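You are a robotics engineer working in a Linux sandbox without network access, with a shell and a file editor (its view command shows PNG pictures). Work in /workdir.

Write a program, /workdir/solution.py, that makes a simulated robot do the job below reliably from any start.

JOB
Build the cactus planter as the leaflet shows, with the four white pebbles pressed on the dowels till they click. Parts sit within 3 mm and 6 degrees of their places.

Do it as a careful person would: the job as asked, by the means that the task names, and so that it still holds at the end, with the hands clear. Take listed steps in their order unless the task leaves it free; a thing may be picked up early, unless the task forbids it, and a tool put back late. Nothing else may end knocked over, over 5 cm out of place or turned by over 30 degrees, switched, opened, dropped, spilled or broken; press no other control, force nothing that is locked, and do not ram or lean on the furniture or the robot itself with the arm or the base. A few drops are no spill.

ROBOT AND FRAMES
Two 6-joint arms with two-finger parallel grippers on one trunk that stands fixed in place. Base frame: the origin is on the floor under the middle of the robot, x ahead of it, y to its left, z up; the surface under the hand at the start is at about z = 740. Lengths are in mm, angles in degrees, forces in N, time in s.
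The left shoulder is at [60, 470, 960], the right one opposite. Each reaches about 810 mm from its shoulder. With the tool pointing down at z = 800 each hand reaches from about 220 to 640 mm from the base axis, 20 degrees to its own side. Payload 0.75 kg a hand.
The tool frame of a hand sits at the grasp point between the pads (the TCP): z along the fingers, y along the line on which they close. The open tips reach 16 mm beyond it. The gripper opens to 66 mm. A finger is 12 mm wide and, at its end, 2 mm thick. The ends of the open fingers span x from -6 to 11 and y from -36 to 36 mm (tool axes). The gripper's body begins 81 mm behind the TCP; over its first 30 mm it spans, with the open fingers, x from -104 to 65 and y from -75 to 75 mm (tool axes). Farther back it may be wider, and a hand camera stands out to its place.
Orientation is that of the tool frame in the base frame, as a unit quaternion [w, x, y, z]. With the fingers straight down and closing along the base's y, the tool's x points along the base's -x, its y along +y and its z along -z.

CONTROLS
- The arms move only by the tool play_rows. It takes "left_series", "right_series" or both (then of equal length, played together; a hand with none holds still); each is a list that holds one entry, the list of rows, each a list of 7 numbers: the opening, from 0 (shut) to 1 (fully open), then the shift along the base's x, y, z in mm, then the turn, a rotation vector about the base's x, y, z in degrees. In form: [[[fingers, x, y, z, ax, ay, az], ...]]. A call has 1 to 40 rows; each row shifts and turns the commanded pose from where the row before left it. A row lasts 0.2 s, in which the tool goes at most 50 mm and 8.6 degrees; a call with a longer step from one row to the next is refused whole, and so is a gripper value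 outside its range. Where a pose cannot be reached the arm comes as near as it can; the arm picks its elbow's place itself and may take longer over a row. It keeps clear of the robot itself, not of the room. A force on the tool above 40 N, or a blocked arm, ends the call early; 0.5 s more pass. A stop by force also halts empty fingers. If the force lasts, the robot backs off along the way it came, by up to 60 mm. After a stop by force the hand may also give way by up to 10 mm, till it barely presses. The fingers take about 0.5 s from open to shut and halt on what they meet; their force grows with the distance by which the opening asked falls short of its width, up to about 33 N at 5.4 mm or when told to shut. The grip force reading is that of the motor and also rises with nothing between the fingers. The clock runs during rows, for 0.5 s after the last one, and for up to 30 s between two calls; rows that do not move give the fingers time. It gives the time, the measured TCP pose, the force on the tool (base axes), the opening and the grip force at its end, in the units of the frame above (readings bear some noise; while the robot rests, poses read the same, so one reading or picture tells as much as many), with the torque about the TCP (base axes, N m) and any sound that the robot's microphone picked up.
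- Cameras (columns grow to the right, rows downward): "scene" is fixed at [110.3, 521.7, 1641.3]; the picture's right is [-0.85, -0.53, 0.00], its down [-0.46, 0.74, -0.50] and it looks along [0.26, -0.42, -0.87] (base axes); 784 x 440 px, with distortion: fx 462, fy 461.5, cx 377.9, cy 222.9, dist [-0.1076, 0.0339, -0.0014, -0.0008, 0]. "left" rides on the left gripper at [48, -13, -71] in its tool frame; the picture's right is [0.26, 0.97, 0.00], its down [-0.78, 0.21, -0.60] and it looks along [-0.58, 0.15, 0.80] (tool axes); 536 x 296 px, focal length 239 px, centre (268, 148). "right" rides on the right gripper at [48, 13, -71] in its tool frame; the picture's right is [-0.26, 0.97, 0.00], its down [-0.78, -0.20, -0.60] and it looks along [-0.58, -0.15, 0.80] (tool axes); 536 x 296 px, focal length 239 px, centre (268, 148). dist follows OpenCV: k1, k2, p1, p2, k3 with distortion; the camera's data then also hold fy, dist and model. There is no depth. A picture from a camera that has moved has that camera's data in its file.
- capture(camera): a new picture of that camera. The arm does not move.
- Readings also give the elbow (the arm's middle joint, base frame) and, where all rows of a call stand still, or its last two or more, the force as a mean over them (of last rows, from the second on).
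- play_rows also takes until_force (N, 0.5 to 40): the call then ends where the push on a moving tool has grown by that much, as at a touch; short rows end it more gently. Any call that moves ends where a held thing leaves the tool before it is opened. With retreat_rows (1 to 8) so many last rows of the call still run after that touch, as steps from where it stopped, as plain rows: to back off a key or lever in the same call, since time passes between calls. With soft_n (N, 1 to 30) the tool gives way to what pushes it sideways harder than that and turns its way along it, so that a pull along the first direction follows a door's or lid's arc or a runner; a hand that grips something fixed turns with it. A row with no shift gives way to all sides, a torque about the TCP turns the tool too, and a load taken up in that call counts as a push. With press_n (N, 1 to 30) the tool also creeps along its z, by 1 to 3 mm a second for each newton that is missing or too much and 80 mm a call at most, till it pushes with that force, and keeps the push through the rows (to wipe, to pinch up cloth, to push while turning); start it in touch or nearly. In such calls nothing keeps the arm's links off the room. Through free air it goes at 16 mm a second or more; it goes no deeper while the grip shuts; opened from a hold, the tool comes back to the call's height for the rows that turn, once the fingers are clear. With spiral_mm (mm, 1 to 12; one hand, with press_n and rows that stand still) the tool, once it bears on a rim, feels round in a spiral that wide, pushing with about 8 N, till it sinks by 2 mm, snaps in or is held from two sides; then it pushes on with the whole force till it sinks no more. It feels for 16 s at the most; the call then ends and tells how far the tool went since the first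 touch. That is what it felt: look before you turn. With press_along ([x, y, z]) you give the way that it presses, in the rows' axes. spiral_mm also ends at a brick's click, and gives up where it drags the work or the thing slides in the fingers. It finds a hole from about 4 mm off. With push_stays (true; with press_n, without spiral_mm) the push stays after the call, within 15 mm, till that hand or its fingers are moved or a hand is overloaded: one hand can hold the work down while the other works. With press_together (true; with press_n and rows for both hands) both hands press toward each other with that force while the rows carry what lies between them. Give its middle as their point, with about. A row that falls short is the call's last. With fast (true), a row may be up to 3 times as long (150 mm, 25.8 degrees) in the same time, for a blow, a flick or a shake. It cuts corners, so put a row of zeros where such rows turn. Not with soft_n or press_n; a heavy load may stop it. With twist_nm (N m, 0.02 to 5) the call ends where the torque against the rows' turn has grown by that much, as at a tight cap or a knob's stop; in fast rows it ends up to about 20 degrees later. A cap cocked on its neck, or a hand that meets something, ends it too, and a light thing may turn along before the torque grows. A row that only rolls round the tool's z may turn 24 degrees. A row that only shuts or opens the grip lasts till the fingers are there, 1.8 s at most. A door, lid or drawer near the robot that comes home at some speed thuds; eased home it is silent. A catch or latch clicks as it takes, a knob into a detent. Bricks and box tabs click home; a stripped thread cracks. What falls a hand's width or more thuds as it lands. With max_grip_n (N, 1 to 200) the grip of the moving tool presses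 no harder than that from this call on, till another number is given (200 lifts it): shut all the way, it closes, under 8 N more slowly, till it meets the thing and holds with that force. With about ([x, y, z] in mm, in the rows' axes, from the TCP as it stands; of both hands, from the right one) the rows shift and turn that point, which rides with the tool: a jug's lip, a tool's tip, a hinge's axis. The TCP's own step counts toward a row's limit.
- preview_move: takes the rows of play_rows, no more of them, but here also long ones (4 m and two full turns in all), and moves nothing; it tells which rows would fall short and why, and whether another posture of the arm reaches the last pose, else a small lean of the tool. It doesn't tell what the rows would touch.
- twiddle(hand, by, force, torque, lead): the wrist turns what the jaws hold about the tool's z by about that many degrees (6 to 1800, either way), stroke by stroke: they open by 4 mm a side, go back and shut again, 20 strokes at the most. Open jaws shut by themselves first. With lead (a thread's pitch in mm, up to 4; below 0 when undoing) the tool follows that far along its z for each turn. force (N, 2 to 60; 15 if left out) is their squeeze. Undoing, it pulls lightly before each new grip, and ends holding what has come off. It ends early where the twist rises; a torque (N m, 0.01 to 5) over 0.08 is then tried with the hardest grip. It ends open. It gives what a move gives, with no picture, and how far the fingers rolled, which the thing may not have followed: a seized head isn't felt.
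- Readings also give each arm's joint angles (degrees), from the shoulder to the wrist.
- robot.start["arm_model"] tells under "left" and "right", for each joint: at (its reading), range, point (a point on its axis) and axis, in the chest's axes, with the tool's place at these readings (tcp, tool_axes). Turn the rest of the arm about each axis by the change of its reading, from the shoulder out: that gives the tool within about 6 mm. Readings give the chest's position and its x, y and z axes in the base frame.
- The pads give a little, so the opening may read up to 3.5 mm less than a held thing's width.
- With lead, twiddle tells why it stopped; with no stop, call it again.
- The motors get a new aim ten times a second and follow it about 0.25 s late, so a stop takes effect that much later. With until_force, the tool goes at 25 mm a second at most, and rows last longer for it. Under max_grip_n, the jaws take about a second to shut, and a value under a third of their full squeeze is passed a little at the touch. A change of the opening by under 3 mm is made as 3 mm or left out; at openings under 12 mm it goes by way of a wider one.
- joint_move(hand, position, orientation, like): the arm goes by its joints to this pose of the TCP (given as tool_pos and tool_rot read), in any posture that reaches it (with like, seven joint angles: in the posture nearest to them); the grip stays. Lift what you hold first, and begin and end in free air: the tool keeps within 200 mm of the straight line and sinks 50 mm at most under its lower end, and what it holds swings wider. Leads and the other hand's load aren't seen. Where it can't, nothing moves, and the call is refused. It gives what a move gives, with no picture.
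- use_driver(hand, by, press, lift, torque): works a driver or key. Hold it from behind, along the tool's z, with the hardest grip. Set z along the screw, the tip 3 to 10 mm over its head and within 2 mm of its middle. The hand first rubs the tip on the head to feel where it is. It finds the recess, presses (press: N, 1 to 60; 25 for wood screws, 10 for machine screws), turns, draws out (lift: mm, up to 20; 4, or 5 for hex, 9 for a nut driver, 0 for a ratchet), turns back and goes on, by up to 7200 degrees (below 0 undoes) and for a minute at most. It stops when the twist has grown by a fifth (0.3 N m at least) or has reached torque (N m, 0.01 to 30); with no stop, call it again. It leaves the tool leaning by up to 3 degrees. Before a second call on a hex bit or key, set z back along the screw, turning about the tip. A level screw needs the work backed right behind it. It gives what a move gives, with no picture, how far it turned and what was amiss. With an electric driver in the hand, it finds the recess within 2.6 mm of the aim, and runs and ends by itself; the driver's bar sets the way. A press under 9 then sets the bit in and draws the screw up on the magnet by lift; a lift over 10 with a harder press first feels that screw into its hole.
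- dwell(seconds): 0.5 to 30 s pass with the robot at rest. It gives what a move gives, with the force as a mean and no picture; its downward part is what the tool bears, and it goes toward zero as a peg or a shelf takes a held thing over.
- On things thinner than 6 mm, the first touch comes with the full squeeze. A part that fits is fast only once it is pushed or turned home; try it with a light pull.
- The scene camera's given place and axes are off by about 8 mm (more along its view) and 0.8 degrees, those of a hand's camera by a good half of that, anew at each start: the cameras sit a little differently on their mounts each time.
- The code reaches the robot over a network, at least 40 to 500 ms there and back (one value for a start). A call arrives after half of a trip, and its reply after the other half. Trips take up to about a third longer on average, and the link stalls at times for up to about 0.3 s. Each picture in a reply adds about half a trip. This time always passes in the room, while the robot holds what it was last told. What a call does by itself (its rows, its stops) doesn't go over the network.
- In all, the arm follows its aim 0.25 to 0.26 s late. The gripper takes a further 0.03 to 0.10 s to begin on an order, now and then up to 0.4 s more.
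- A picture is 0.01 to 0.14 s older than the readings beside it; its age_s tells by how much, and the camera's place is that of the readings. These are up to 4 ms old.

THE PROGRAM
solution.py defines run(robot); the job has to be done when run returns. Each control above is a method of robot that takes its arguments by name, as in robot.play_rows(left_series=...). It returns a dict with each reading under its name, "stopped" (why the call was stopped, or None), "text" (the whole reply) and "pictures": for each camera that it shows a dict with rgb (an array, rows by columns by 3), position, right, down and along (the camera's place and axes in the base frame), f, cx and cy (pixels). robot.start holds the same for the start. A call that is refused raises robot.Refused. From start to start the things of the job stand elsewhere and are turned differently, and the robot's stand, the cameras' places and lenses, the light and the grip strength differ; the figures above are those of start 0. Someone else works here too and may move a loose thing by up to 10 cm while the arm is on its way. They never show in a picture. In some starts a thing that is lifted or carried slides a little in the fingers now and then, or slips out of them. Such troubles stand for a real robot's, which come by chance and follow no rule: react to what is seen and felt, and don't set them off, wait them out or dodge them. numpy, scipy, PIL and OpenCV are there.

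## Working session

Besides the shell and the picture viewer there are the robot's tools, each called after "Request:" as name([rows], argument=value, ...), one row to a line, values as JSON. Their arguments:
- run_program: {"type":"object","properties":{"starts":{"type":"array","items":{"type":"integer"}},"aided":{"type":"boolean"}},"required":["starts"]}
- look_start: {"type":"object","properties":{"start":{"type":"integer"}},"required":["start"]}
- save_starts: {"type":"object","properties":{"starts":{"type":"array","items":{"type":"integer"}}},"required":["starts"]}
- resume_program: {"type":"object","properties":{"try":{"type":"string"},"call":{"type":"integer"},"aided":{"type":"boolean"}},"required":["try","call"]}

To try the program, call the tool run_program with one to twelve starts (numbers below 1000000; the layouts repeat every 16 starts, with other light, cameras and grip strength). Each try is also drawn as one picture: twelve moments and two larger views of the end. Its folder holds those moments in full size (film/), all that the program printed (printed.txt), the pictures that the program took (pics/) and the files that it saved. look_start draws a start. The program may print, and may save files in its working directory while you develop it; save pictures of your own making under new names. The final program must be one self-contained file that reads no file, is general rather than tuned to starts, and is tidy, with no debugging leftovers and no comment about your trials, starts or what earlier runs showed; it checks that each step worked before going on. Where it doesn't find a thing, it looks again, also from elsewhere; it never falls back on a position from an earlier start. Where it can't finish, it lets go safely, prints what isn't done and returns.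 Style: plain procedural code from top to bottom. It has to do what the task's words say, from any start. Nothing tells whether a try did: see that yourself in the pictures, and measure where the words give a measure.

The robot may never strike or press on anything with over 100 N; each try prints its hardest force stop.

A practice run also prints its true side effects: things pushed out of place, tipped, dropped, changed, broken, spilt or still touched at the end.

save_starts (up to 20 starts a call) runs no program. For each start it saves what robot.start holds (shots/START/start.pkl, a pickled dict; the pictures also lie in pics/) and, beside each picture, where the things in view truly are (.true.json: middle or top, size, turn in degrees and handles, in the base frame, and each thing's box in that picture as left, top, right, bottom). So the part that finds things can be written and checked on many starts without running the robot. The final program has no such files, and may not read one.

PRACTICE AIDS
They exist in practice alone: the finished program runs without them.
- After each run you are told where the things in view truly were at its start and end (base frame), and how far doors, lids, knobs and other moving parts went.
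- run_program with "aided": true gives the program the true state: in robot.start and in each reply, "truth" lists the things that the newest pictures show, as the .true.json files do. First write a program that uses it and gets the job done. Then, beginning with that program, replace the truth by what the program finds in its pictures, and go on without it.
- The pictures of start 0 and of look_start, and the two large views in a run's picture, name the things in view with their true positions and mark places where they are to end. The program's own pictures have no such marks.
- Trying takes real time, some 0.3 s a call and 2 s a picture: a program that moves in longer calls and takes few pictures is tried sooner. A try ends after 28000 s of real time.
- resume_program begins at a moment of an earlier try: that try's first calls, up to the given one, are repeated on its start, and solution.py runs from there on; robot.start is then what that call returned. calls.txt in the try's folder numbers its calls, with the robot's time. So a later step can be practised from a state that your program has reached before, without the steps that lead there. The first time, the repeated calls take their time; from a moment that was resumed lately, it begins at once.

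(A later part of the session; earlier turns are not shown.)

```bash
cd /workdir; ls src; wc -l src/*; cat src/p1* src/p2* src/p3*
```

```text
p1_geometry.py
p2_shapes.py
p3_motion.py
p4_vision.py
p5_find.py
p6_plan.py
p7_look.py
p8_handle.py
p9_job.py
   144 src/p1_geometry.py
   128 src/p2_shapes.py
   178 src/p3_motion.py
   364 src/p4_vision.py
   305 src/p5_find.py
   355 src/p6_plan.py
   231 src/p7_look.py
   330 src/p8_handle.py
   145 src/p9_job.py
  2180 total
"""Builds the cactus planter: slats over the dowels, pebbles, gravel bed, cacti.

The hand cameras first survey the table. These pictures calibrate both arms and show
where the parts lie. Each part is then looked at from nearby, taken, put in its place
and checked. Lengths are in mm, angles in radians, poses are 4 x 4 matrices.
"""
from copy import copy
from types import SimpleNamespace

import cv2
import numpy as np
from scipy.optimize import linear_sum_assignment
from scipy.spatial import ConvexHull
from scipy.spatial.transform import Rotation

cv2.setNumThreads(1)

DEG = np.pi / 180
TABLE = 740.0
HANDS = ("left", "right")
SIDE = {"left": -1, "right": 1}
UP = np.array([0.0, 0.0, 1.0])


def say(*words): #dev
    with open("dev.txt", "a") as f: print(*[np.round(w, 2) if isinstance(w, (float, np.ndarray, list)) else w for w in words], file=f) #dev
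class Trouble(Exception):
    """A step did not work out."""


# ---------------------------------------------------------------- poses

def turn(axis, angle):
    """The pose that turns about x, y or z (axis 0, 1 or 2); angle may be an array."""
    angle = np.asarray(angle, float)
    out = np.tile(np.eye(4), angle.shape + (1, 1))
    i, j = (axis + 1) % 3, (axis + 2) % 3
    out[..., i, i] = out[..., j, j] = np.cos(angle)
    out[..., j, i] = np.sin(angle)
    out[..., i, j] = -np.sin(angle)
    return out


def shift(x=0.0, y=0.0, z=0.0):
    out = np.eye(4)
    out[:3, 3] = x, y, z
    return out


def nudge(step):
    """The pose given by a rotation vector and a shift."""
    out = shift(*step[3:])
    out[:3, :3] = cv2.Rodrigues(np.array(step[:3], float))[0]
    return out


def pose_from(axes, place):
    out = shift(*place)
    out[:3, :3] = Rotation.from_matrix(axes).as_matrix()
    return out


def step_of(pose):
    """The inverse of nudge."""
    return np.r_[Rotation.from_matrix(pose[:3, :3]).as_rotvec(), pose[:3, 3]]


def inverse(pose):
    return np.linalg.inv(pose)


def apply(pose, points):
    return np.asarray(points, float) @ pose[:3, :3].T + pose[:3, 3]


def length(vectors):
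    return np.linalg.norm(vectors, axis=-1)


def yaw_of(pose):
    return np.arctan2(pose[1, 0], pose[0, 0])


def lean_of(pose):
    """The angle between the pose's z axis and the vertical."""
    return np.arccos(np.clip(pose[2, 2], -1, 1))


def flat_pose(x, y, z, yaw):
    return shift(x, y, z) @ turn(2, yaw)


# ---------------------------------------------------------------- the arms

ELBOW_AHEAD = 59.55
WRIST_TO_TCP = 199.7
TOOL_DOWN = turn(1, np.pi)
JOINT_LOW = np.array([-170, -100, 17, -150, 12, -168]) * DEG
JOINT_HIGH = np.array([170, 68.5, 160, 150, 120, 168]) * DEG
PAD_X = 3.0
TIP_Z = 16.0
FULL_OPENING = 66.0


def stated_build(hand):
    """An arm's geometry as its readings assume it; mount is the camera's pose in the tool frame."""
    side = SIDE[hand]
    axes = np.array([[-0.2564 * side, 0.9666, 0.0], [-0.7757, -0.2060 * side, -0.5967],
                     [-0.5768, -0.1528 * side, 0.8025]])
    return SimpleNamespace(side=side, shoulder=shift(60, -470 * side, 960), upper=300.0, fore=300.0,
                           offsets=np.zeros(6), mount=pose_from(axes.T, (48.15, 12.85 * side, -71.15)))


def arm_links(build, joints):
    """The frames after each of the six joints."""
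    angles = np.moveaxis(joints + build.offsets, -1, 0)
    links = [build.shoulder @ turn(2, build.side * angles[0])]
    links.append(links[-1] @ turn(1, angles[1]))
    links.append(links[-1] @ shift(ELBOW_AHEAD, 0, build.upper) @ turn(1, angles[2] - np.pi / 2))
    links.append(links[-1] @ shift(build.fore) @ turn(0, build.side * angles[3]))
    links.append(links[-1] @ turn(1, angles[4]))
    links.append(links[-1] @ turn(0, build.side * angles[5]))
    return links


def tool_at(build, joints):
    return arm_links(build, joints)[-1] @ shift(WRIST_TO_TCP) @ turn(1, np.pi / 2)


def joints_for(build, tool):
    """Joint readings for one or many tool poses; a pose out of reach gives a straight arm."""
    tool = inverse(build.shoulder) @ tool
    wrist = tool[..., :3, 3] - WRIST_TO_TCP * tool[..., :3, 2]
    heading = np.arctan2(wrist[..., 1], wrist[..., 0])
    rise = np.arctan2(wrist[..., 2], length(wrist[..., :2]))
    span, upper, fore = length(wrist), np.hypot(ELBOW_AHEAD, build.upper), build.fore
    over = np.arccos(np.clip((upper**2 + span**2 - fore**2) / (2 * upper * span), -1, 1))
    under = np.arccos(np.clip((fore**2 + span**2 - upper**2) / (2 * fore * span), -1, 1))
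    lift = np.arctan2(build.upper, ELBOW_AHEAD) - rise - over
    rest = turn(1, rise - under) @ turn(2, -heading) @ tool @ turn(1, -np.pi / 2)
    return np.stack([build.side * heading, lift, np.pi / 2 + under - rise - lift,
                     build.side * np.arctan2(rest[..., 1, 0], -rest[..., 2, 0]),
                     np.arccos(np.clip(rest[..., 0, 0], -1, 1)),
                     build.side * np.arctan2(rest[..., 0, 1], rest[..., 0, 2])], -1) - build.offsets


# ---------------------------------------------------------------- shapes

PLATE = 17.0
SLAT = 13.0
DOWEL_TOP = 67.0
DOWELS = np.array([[83.0, 38.0], [83.0, -38.0], [-83.0, 38.0], [-83.0, -38.0]])
BED = (140.0, 50.0, 52.0)
HOLE_PITCH = 46.0
STEM = 16.5
PEBBLE = 20.0


def solid(corners, colour, rounding=0.0):
    """A convex piece: its face planes, and points along its edges with the faces that meet there."""
    corners = np.array(corners, float)
    hull = ConvexHull(corners)
    normals = hull.equations[:, :3]
    points, ways, faces = [], [], []
    for i, triangle in enumerate(hull.simplices):
        for k, j in enumerate(hull.neighbors[i]):
            if j > i and normals[i] @ normals[j] < 0.99999:
                start, end = corners[np.delete(triangle, k)]
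                count = int(np.ceil(length(end - start) / 4))
                points += [start + (end - start) * (n + 0.5) / count for n in range(count)]
                ways += [(end - start) / count] * count
                faces += [normals[[i, j]]] * count
    centre = (corners.max(0) + corners.min(0)) / 2
    return SimpleNamespace(colour=colour, corners=corners[hull.vertices], centre=centre, rounding=rounding,
                           radius=length(corners - centre).max(),
                           planes=np.unique(hull.equations.round(5), axis=0),
                           points=np.array(points), ways=np.array(ways), faces=np.array(faces))


def circle(count):
    angles = np.arange(count) * 2 * np.pi / count
    return np.c_[np.cos(angles), np.sin(angles), np.zeros(count)]


def block(size, colour, at=(0, 0, 0), rounding=0.6):
    signs = np.array([[x, y, z] for x in (-1, 1) for y in (-1, 1) for z in (-1, 1)])
    return solid(signs * np.array(size) / 2 + at, colour, rounding)


def turned(profile, colour, at=(0, 0, 0), section=circle(16)):
    """A piece as from a lathe, given by pairs of height and radius."""
    return solid(np.vstack([section * radius + height * UP for height, radius in profile]) + at, colour)


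def hole(x, y, z, radius=4.6):
    """The rim of a hole in a level face."""
    rim = circle(16) * radius
    return SimpleNamespace(colour="hole", corners=rim + [x, y, z], centre=np.array([x, y, z], float),
                           radius=radius, rounding=0.0, planes=None, points=rim + [x, y, z],
                           ways=np.cross(UP, rim) * np.pi / 8, faces=np.tile([UP, -UP], (16, 1, 1)))


def slat_shape(size, colour):
    return [block((size, 22, SLAT), colour, rounding=1.2)] + [
        hole(end * (size / 2 - 12), 0, face * SLAT / 2) for end in (-1, 1) for face in (-1, 1)]


def stone(size, lumps, profile, colour):
    """A lumpy oval piece; lumps are the first and the third harmonic of its girth, in per cent."""
    girth = 1 + np.c_[circle(24)[:, :2], np.tile(circle(8)[:, :2], (3, 1))] @ lumps / 100
    return turned(np.array(profile) * [size[2] / 2, 1], colour, section=circle(24) * girth[:, None] * size / 2)


def pebble_shape():
    profile = [(-1, 0.71), (-0.85, 0.84), (-0.6, 0.94), (-0.2, 1), (0.2, 1), (0.6, 0.95), (0.85, 0.85), (1, 0.74)]
    return [stone((24.7, 22.9, PEBBLE), (0, 0, 0, 3.6), profile, "white"), hole(0, 0, -PEBBLE / 2, 4.4)]


def cactus_shape(size, lumps, colour, flower=None):
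    profile = [(-1, 0.75), (-0.9, 0.85), (-0.7, 0.94), (-0.4, 0.99), (0, 1), (0.4, 0.94), (0.7, 0.79), (0.9, 0.57), (1, 0.34)]
    pieces = [stone(size, lumps, profile, colour),
              turned([(-STEM, 3.4), (1 - STEM, 3.95), (0, 3.95)], "wood", at=-UP * size[2] / 2)]
    if flower:
        pieces.append(turned([(0, 2.6), (4.5, 7)], flower, at=UP * size[2] / 2))
    return pieces


SHAPES = {
    "slat board": [block((260, 240, 8), "blue")],
    "cactus board": [block((230, 210, 8), "blue"), block((200, 30, 18), "rail", at=(0, 74.5, 13))],
    "base": [block((196, 106, PLATE - 2.6), "orange", at=(0, 0, 1.3))] + [
        turned([(PLATE, 4), (DOWEL_TOP - 1.5, 4), (DOWEL_TOP, 3)], "wood", at=(x, y, -PLATE / 2), section=circle(12))
        for x, y in DOWELS],
    "long slat": slat_shape(190, "dark"),
    "short slat": slat_shape(100, "red"),
    "pebble": pebble_shape(),
    "bed": [block(BED, "grey")] + [hole(n * HOLE_PITCH, 0, BED[2] / 2) for n in (-1, 0, 1)],
    "round cactus": cactus_shape((31.8, 28.7, 29.5), (-2.3, -1.4, -1.6, -3.1), "lime", "pink"),
    "tall cactus": cactus_shape((24.9, 20.6, 54), (1.8, 1.8, 2.9, -0.4), "green"),
    "flat cactus": cactus_shape((33.6, 17.6, 40.5), (3.1, 1.2, 2.1, -1.4), "teal", "yellow"),
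}
CORNERS = {kind: np.vstack([piece.corners for piece in pieces]) for kind, pieces in SHAPES.items()}


def finger_shape(side):
    """One finger of the shut gripper, from rows of z and the spans in x and y there."""
    rows = [(15.5, (-1.5, 7.5), (0, 2.6)), (-17, (-11, 15), (2.2, 15.5)), (-36, (-20, 19.5), (5.5, 22.5)),
            (-48, (-24, 27), (6, 28)), (-85, (-20, 20), (5, 25))]
    return [solid([[x, side * y, z] for z, xs, ys in pair for x in xs for y in ys], "black")
            for pair in zip(rows, rows[1:])]


COLOURS = sorted({piece.colour for pieces in SHAPES.values() for piece in pieces})
FINGERS = {side: finger_shape(side) for side in (-1, 1)}


def hit_distances(piece, pose, eye, rays, swell=0.0):
    """How many ray lengths from the eye each ray enters the piece; infinite where it misses."""
    out = np.full(len(rays), np.inf)
    towards = apply(pose, piece.centre) - eye
    along = rays @ towards
    near = towards @ towards - along**2 / (rays**2).sum(1) < (piece.radius + 2 * abs(swell)) ** 2
    if piece.planes is None or not near.any():
        return out
    normals = piece.planes[:, :3] @ pose[:3, :3].T
    gaps = normals @ (eye - pose[:3, 3]) + piece.planes[:, 3] - swell
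    rates = rays[near] @ normals.T + 1e-9
    crossings = -gaps / rates
    enter = np.where(rates < 0, crossings, -np.inf).max(1)
    leave = np.where(rates > 0, crossings, np.inf).min(1)
    out[near] = np.where((enter < leave) & (leave > 0), enter, np.inf)
    return out


# ---------------------------------------------------------------- moving

FRICTION = np.array([0.3, 0.85, 0.45, 0.12, 0.12, 0.3]) * DEG
STICKY = np.array([0, 1, 0, 0, 0, 1])  # joints that are left leaning on their friction after a move
NIMBLE = [1, 3, 4, 5]  # joints that make the fine steps
NOD = np.array([0, 0.5, 0, 0, 0, 0]) * DEG
STIFFNESS = np.array([43, 265, 227, 10, 37, 10]) * 1000.0  # N mm a radian
PARKED = np.array([-18, -14, 107, 0, 87, -18]) * DEG


def new_arm(hand):
    """joints are as read, aim is what the motors were last told, lead the part of it that overcomes friction."""
    return SimpleNamespace(hand=hand, stated=stated_build(hand), true=stated_build(hand), joints=None, aim=None,
                           lead=np.zeros(6), order=FULL_OPENING, opening=FULL_OPENING, load=0.0, held=None)


def tool_of(arm):
    return tool_at(arm.true, arm.joints)


def listen(world, reply):
    world.clicks += any(word in str(reply.get("heard")) for word in ("snap", "click"))
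    if "heard" in reply: say("HEARD", reply["heard"]) #dev
    return reply


def note(world, reply):
    world.time = reply["time"]
    for hand, arm in world.arms.items():
        axes = Rotation.from_quat(np.roll(reply[hand + "_tool_rot"], -1)).as_matrix()
        arm.joints = joints_for(arm.stated, pose_from(axes, reply[hand + "_tool_pos"]))
        arm.opening = reply[hand + "_gripper_width"]
        arm.load = reply[hand + "_ft_force"][2]
    return listen(world, reply)


def aim_for(joints):
    """The aim at which these joints rest in the middle of their friction, against gravity."""
    sag = np.zeros(np.shape(joints))
    sag[..., 1] = -0.65 - 1.25 * np.sin(joints[..., 1])
    sag[..., 2] = -0.57
    sag[..., 3] = 0.45 * np.sin(joints[..., 3])
    sag[..., 4] = -0.3 * np.sin(joints[..., 1] + joints[..., 2] + joints[..., 4])
    return joints + sag * DEG


def play(world, arm, aims):
    """Sends the motors through these aims, one a row."""
    rows = []
    for aim in aims:
        before, after = tool_at(arm.stated, np.array([arm.aim, aim]))
        move = after[:3, 3] - before[:3, 3]
        spin = step_of(after @ inverse(before))[:3] / DEG
        parts = int(max(length(move) / 49, length(spin) / 8.4)) + 1
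        rows += [np.r_[arm.order / FULL_OPENING, move / parts, spin / parts].tolist()] * parts
        arm.aim = aim
    for first in range(0, len(rows), 40):
        stopped = note(world, world.robot.play_rows(**{arm.hand + "_series": [rows[first:first + 40]]}))["stopped"]
        if stopped:
            anchor(world, arm, arm.joints)
        if arm.held and arm.opening < 3:
            stopped = "the held thing left the tool"
        if stopped:
            raise Trouble(f"the {arm.hand} arm stopped: {stopped}")


def anchor(world, arm, joints):
    """Goes to these joints by an absolute move, after which the aim is known exactly."""
    arm.aim, arm.lead = aim_for(joints), np.zeros(6)
    tool = tool_at(arm.stated, arm.aim)
    note(world, world.robot.joint_move(
        hand=arm.hand, position=tool[:3, 3].tolist(),
        orientation=np.roll(Rotation.from_matrix(tool[:3, :3]).as_quat(), 1).tolist(),
        like=np.insert(arm.aim / DEG, 2, 0).tolist()))


def densely(waypoints, count=12):
    return np.vstack([waypoints[0]] + [np.linspace(a, b, count + 1)[1:] for a, b in zip(waypoints, waypoints[1:])])


def glide(world, arm, waypoints, pace=36.0):
    """Goes through joint waypoints at pace mm a row, pushing each joint through its friction."""
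    path = densely([arm.joints, *waypoints])
    tools = tool_at(arm.stated, path)
    shifts = length(np.diff(tools[:, :3, 3], axis=0))
    turns = length(np.diff(tools[:, :3, :3], axis=0).reshape(-1, 9)) / np.sqrt(2)
    effort = np.r_[0, np.cumsum(np.maximum(shifts, turns / DEG * 4.7) / pace + 1e-9)]
    count = int(effort[-1]) + 3
    speeds = np.minimum(2.5, np.minimum(np.arange(count) + 1, count - np.arange(count)))
    marks = np.r_[0, np.cumsum(speeds)] / speeds.sum() * effort[-1]
    stops = np.column_stack([np.interp(marks, effort, angles) for angles in path.T])
    push = np.tanh(np.diff(stops, axis=0) / speeds[:, None] * speeds.sum() / FRICTION * 3) * FRICTION
    aims = aim_for(stops[1:]) + push
    arm.lead = push[-1] * STICKY
    play(world, arm, [*aims, aims[-1], aim_for(stops[-1]) + arm.lead])


def between(start, end, share):
    """The pose this share of the straight way from start to end."""
    pose = nudge(np.r_[step_of(end @ inverse(start))[:3] * share, 0, 0, 0]) @ start
    pose[:3, 3] = start[:3, 3] + share * (end[:3, 3] - start[:3, 3])
    return pose


def line(arm, start, end):
    """Joint waypoints on the straight way between two tool poses."""
    step = step_of(inverse(start) @ end)
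    shares = np.linspace(0, 1, int(max(length(step[3:]) / 12, length(step[:3]) / (4 * DEG))) + 2)[1:]
    tools = np.array([between(start, end, share) for share in shares])
    return np.clip(joints_for(arm.true, tools), JOINT_LOW - DEG, JOINT_HIGH + DEG)


def slide(world, arm, tool, pace=10.0):
    glide(world, arm, line(arm, tool_of(arm), tool), pace)


def twists(frame, origin):
    """How turns about and shifts along a frame's axes move a body, as seen at the origin."""
    axes = frame[:3, :3]
    return np.block([[axes, np.zeros((3, 3))], [np.cross(axes.T, origin - frame[:3, 3]).T, axes]])


def joint_twists(build, joints, origin):
    return np.column_stack([twists(link, origin)[:, axis] * (1 if axis == 1 else build.side)
                            for link, axis in zip(arm_links(build, joints), (2, 1, 1, 0, 1, 0))])


def miss(arm, tool, point):
    """The turn and the shift, of a point of the tool frame, that are lacking to the wanted tool pose."""
    now = tool_of(arm)
    return np.r_[step_of(tool @ inverse(now))[:3], apply(tool, point) - apply(now, point)]


def fine_step(arm, point, wanted):
    """The change of the nimble joints that turns and shifts a point of the tool frame so; the tool may lean for it."""
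    weights = np.array([25, 25, 100, 1, 1, 1])
    moves = joint_twists(arm.true, arm.joints, apply(tool_of(arm), point))[:, NIMBLE]
    step = np.zeros(6)
    step[NIMBLE] = np.linalg.lstsq(moves * weights[:, None], wanted * weights, rcond=None)[0]
    return step


def inch(world, arm, tool, point, rows=1):
    """A fine step, never upward, that brings a point of the tool frame nearer to its place.

    The motors ignore very small changes, so the step begins with a nod that stays within the shoulder's friction."""
    wanted = miss(arm, tool, point) * [0.5, 0.5, 0.6, 0.5, 0.5, 1]
    wanted[5] = min(wanted[5], 0)
    step = fine_step(arm, point, wanted)
    lead = arm.lead.copy()
    lead[1] = max(lead[1], 0.75 * FRICTION[1])
    if abs(step[5]) > 0.2 * DEG:
        lead[5] = 0.75 * FRICTION[5] * np.sign(step[5])
    aims = arm.aim + lead - arm.lead + np.outer(np.arange(1, rows + 1) / rows, step)
    arm.lead = lead
    play(world, arm, [aims[0] - NOD, *aims, aims[-1]])


def wiggle(world, arm, point, radius):
    """Leads a point of the tool frame round in a level spiral and back, twisting the tool a little."""
    shares = np.arange(1, 25) / 24
    angles = shares * 7 * np.pi
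    steps = [fine_step(arm, point, np.r_[0, 0, 0.2 * DEG * np.sin(0.6 * angle), np.cos(angle), np.sin(angle), 0])
             * radius * np.sqrt(share) for share, angle in zip(shares, angles)]
    play(world, arm, [*(arm.aim + steps), arm.aim, arm.aim])


def push(world, arm, point, force):
    """Presses a point of the tool frame straight down, by aiming each joint as far on as that force bends it."""
    bend = -force * joint_twists(arm.true, arm.joints, apply(tool_of(arm), point))[5] / STIFFNESS
    play(world, arm, arm.aim + np.outer([0.25, 0.5, 0.75, 1, 1], bend))


def set_opening(world, arm, opening):
    arm.order = min(opening, FULL_OPENING)
    play(world, arm, [arm.aim] * 2)
```

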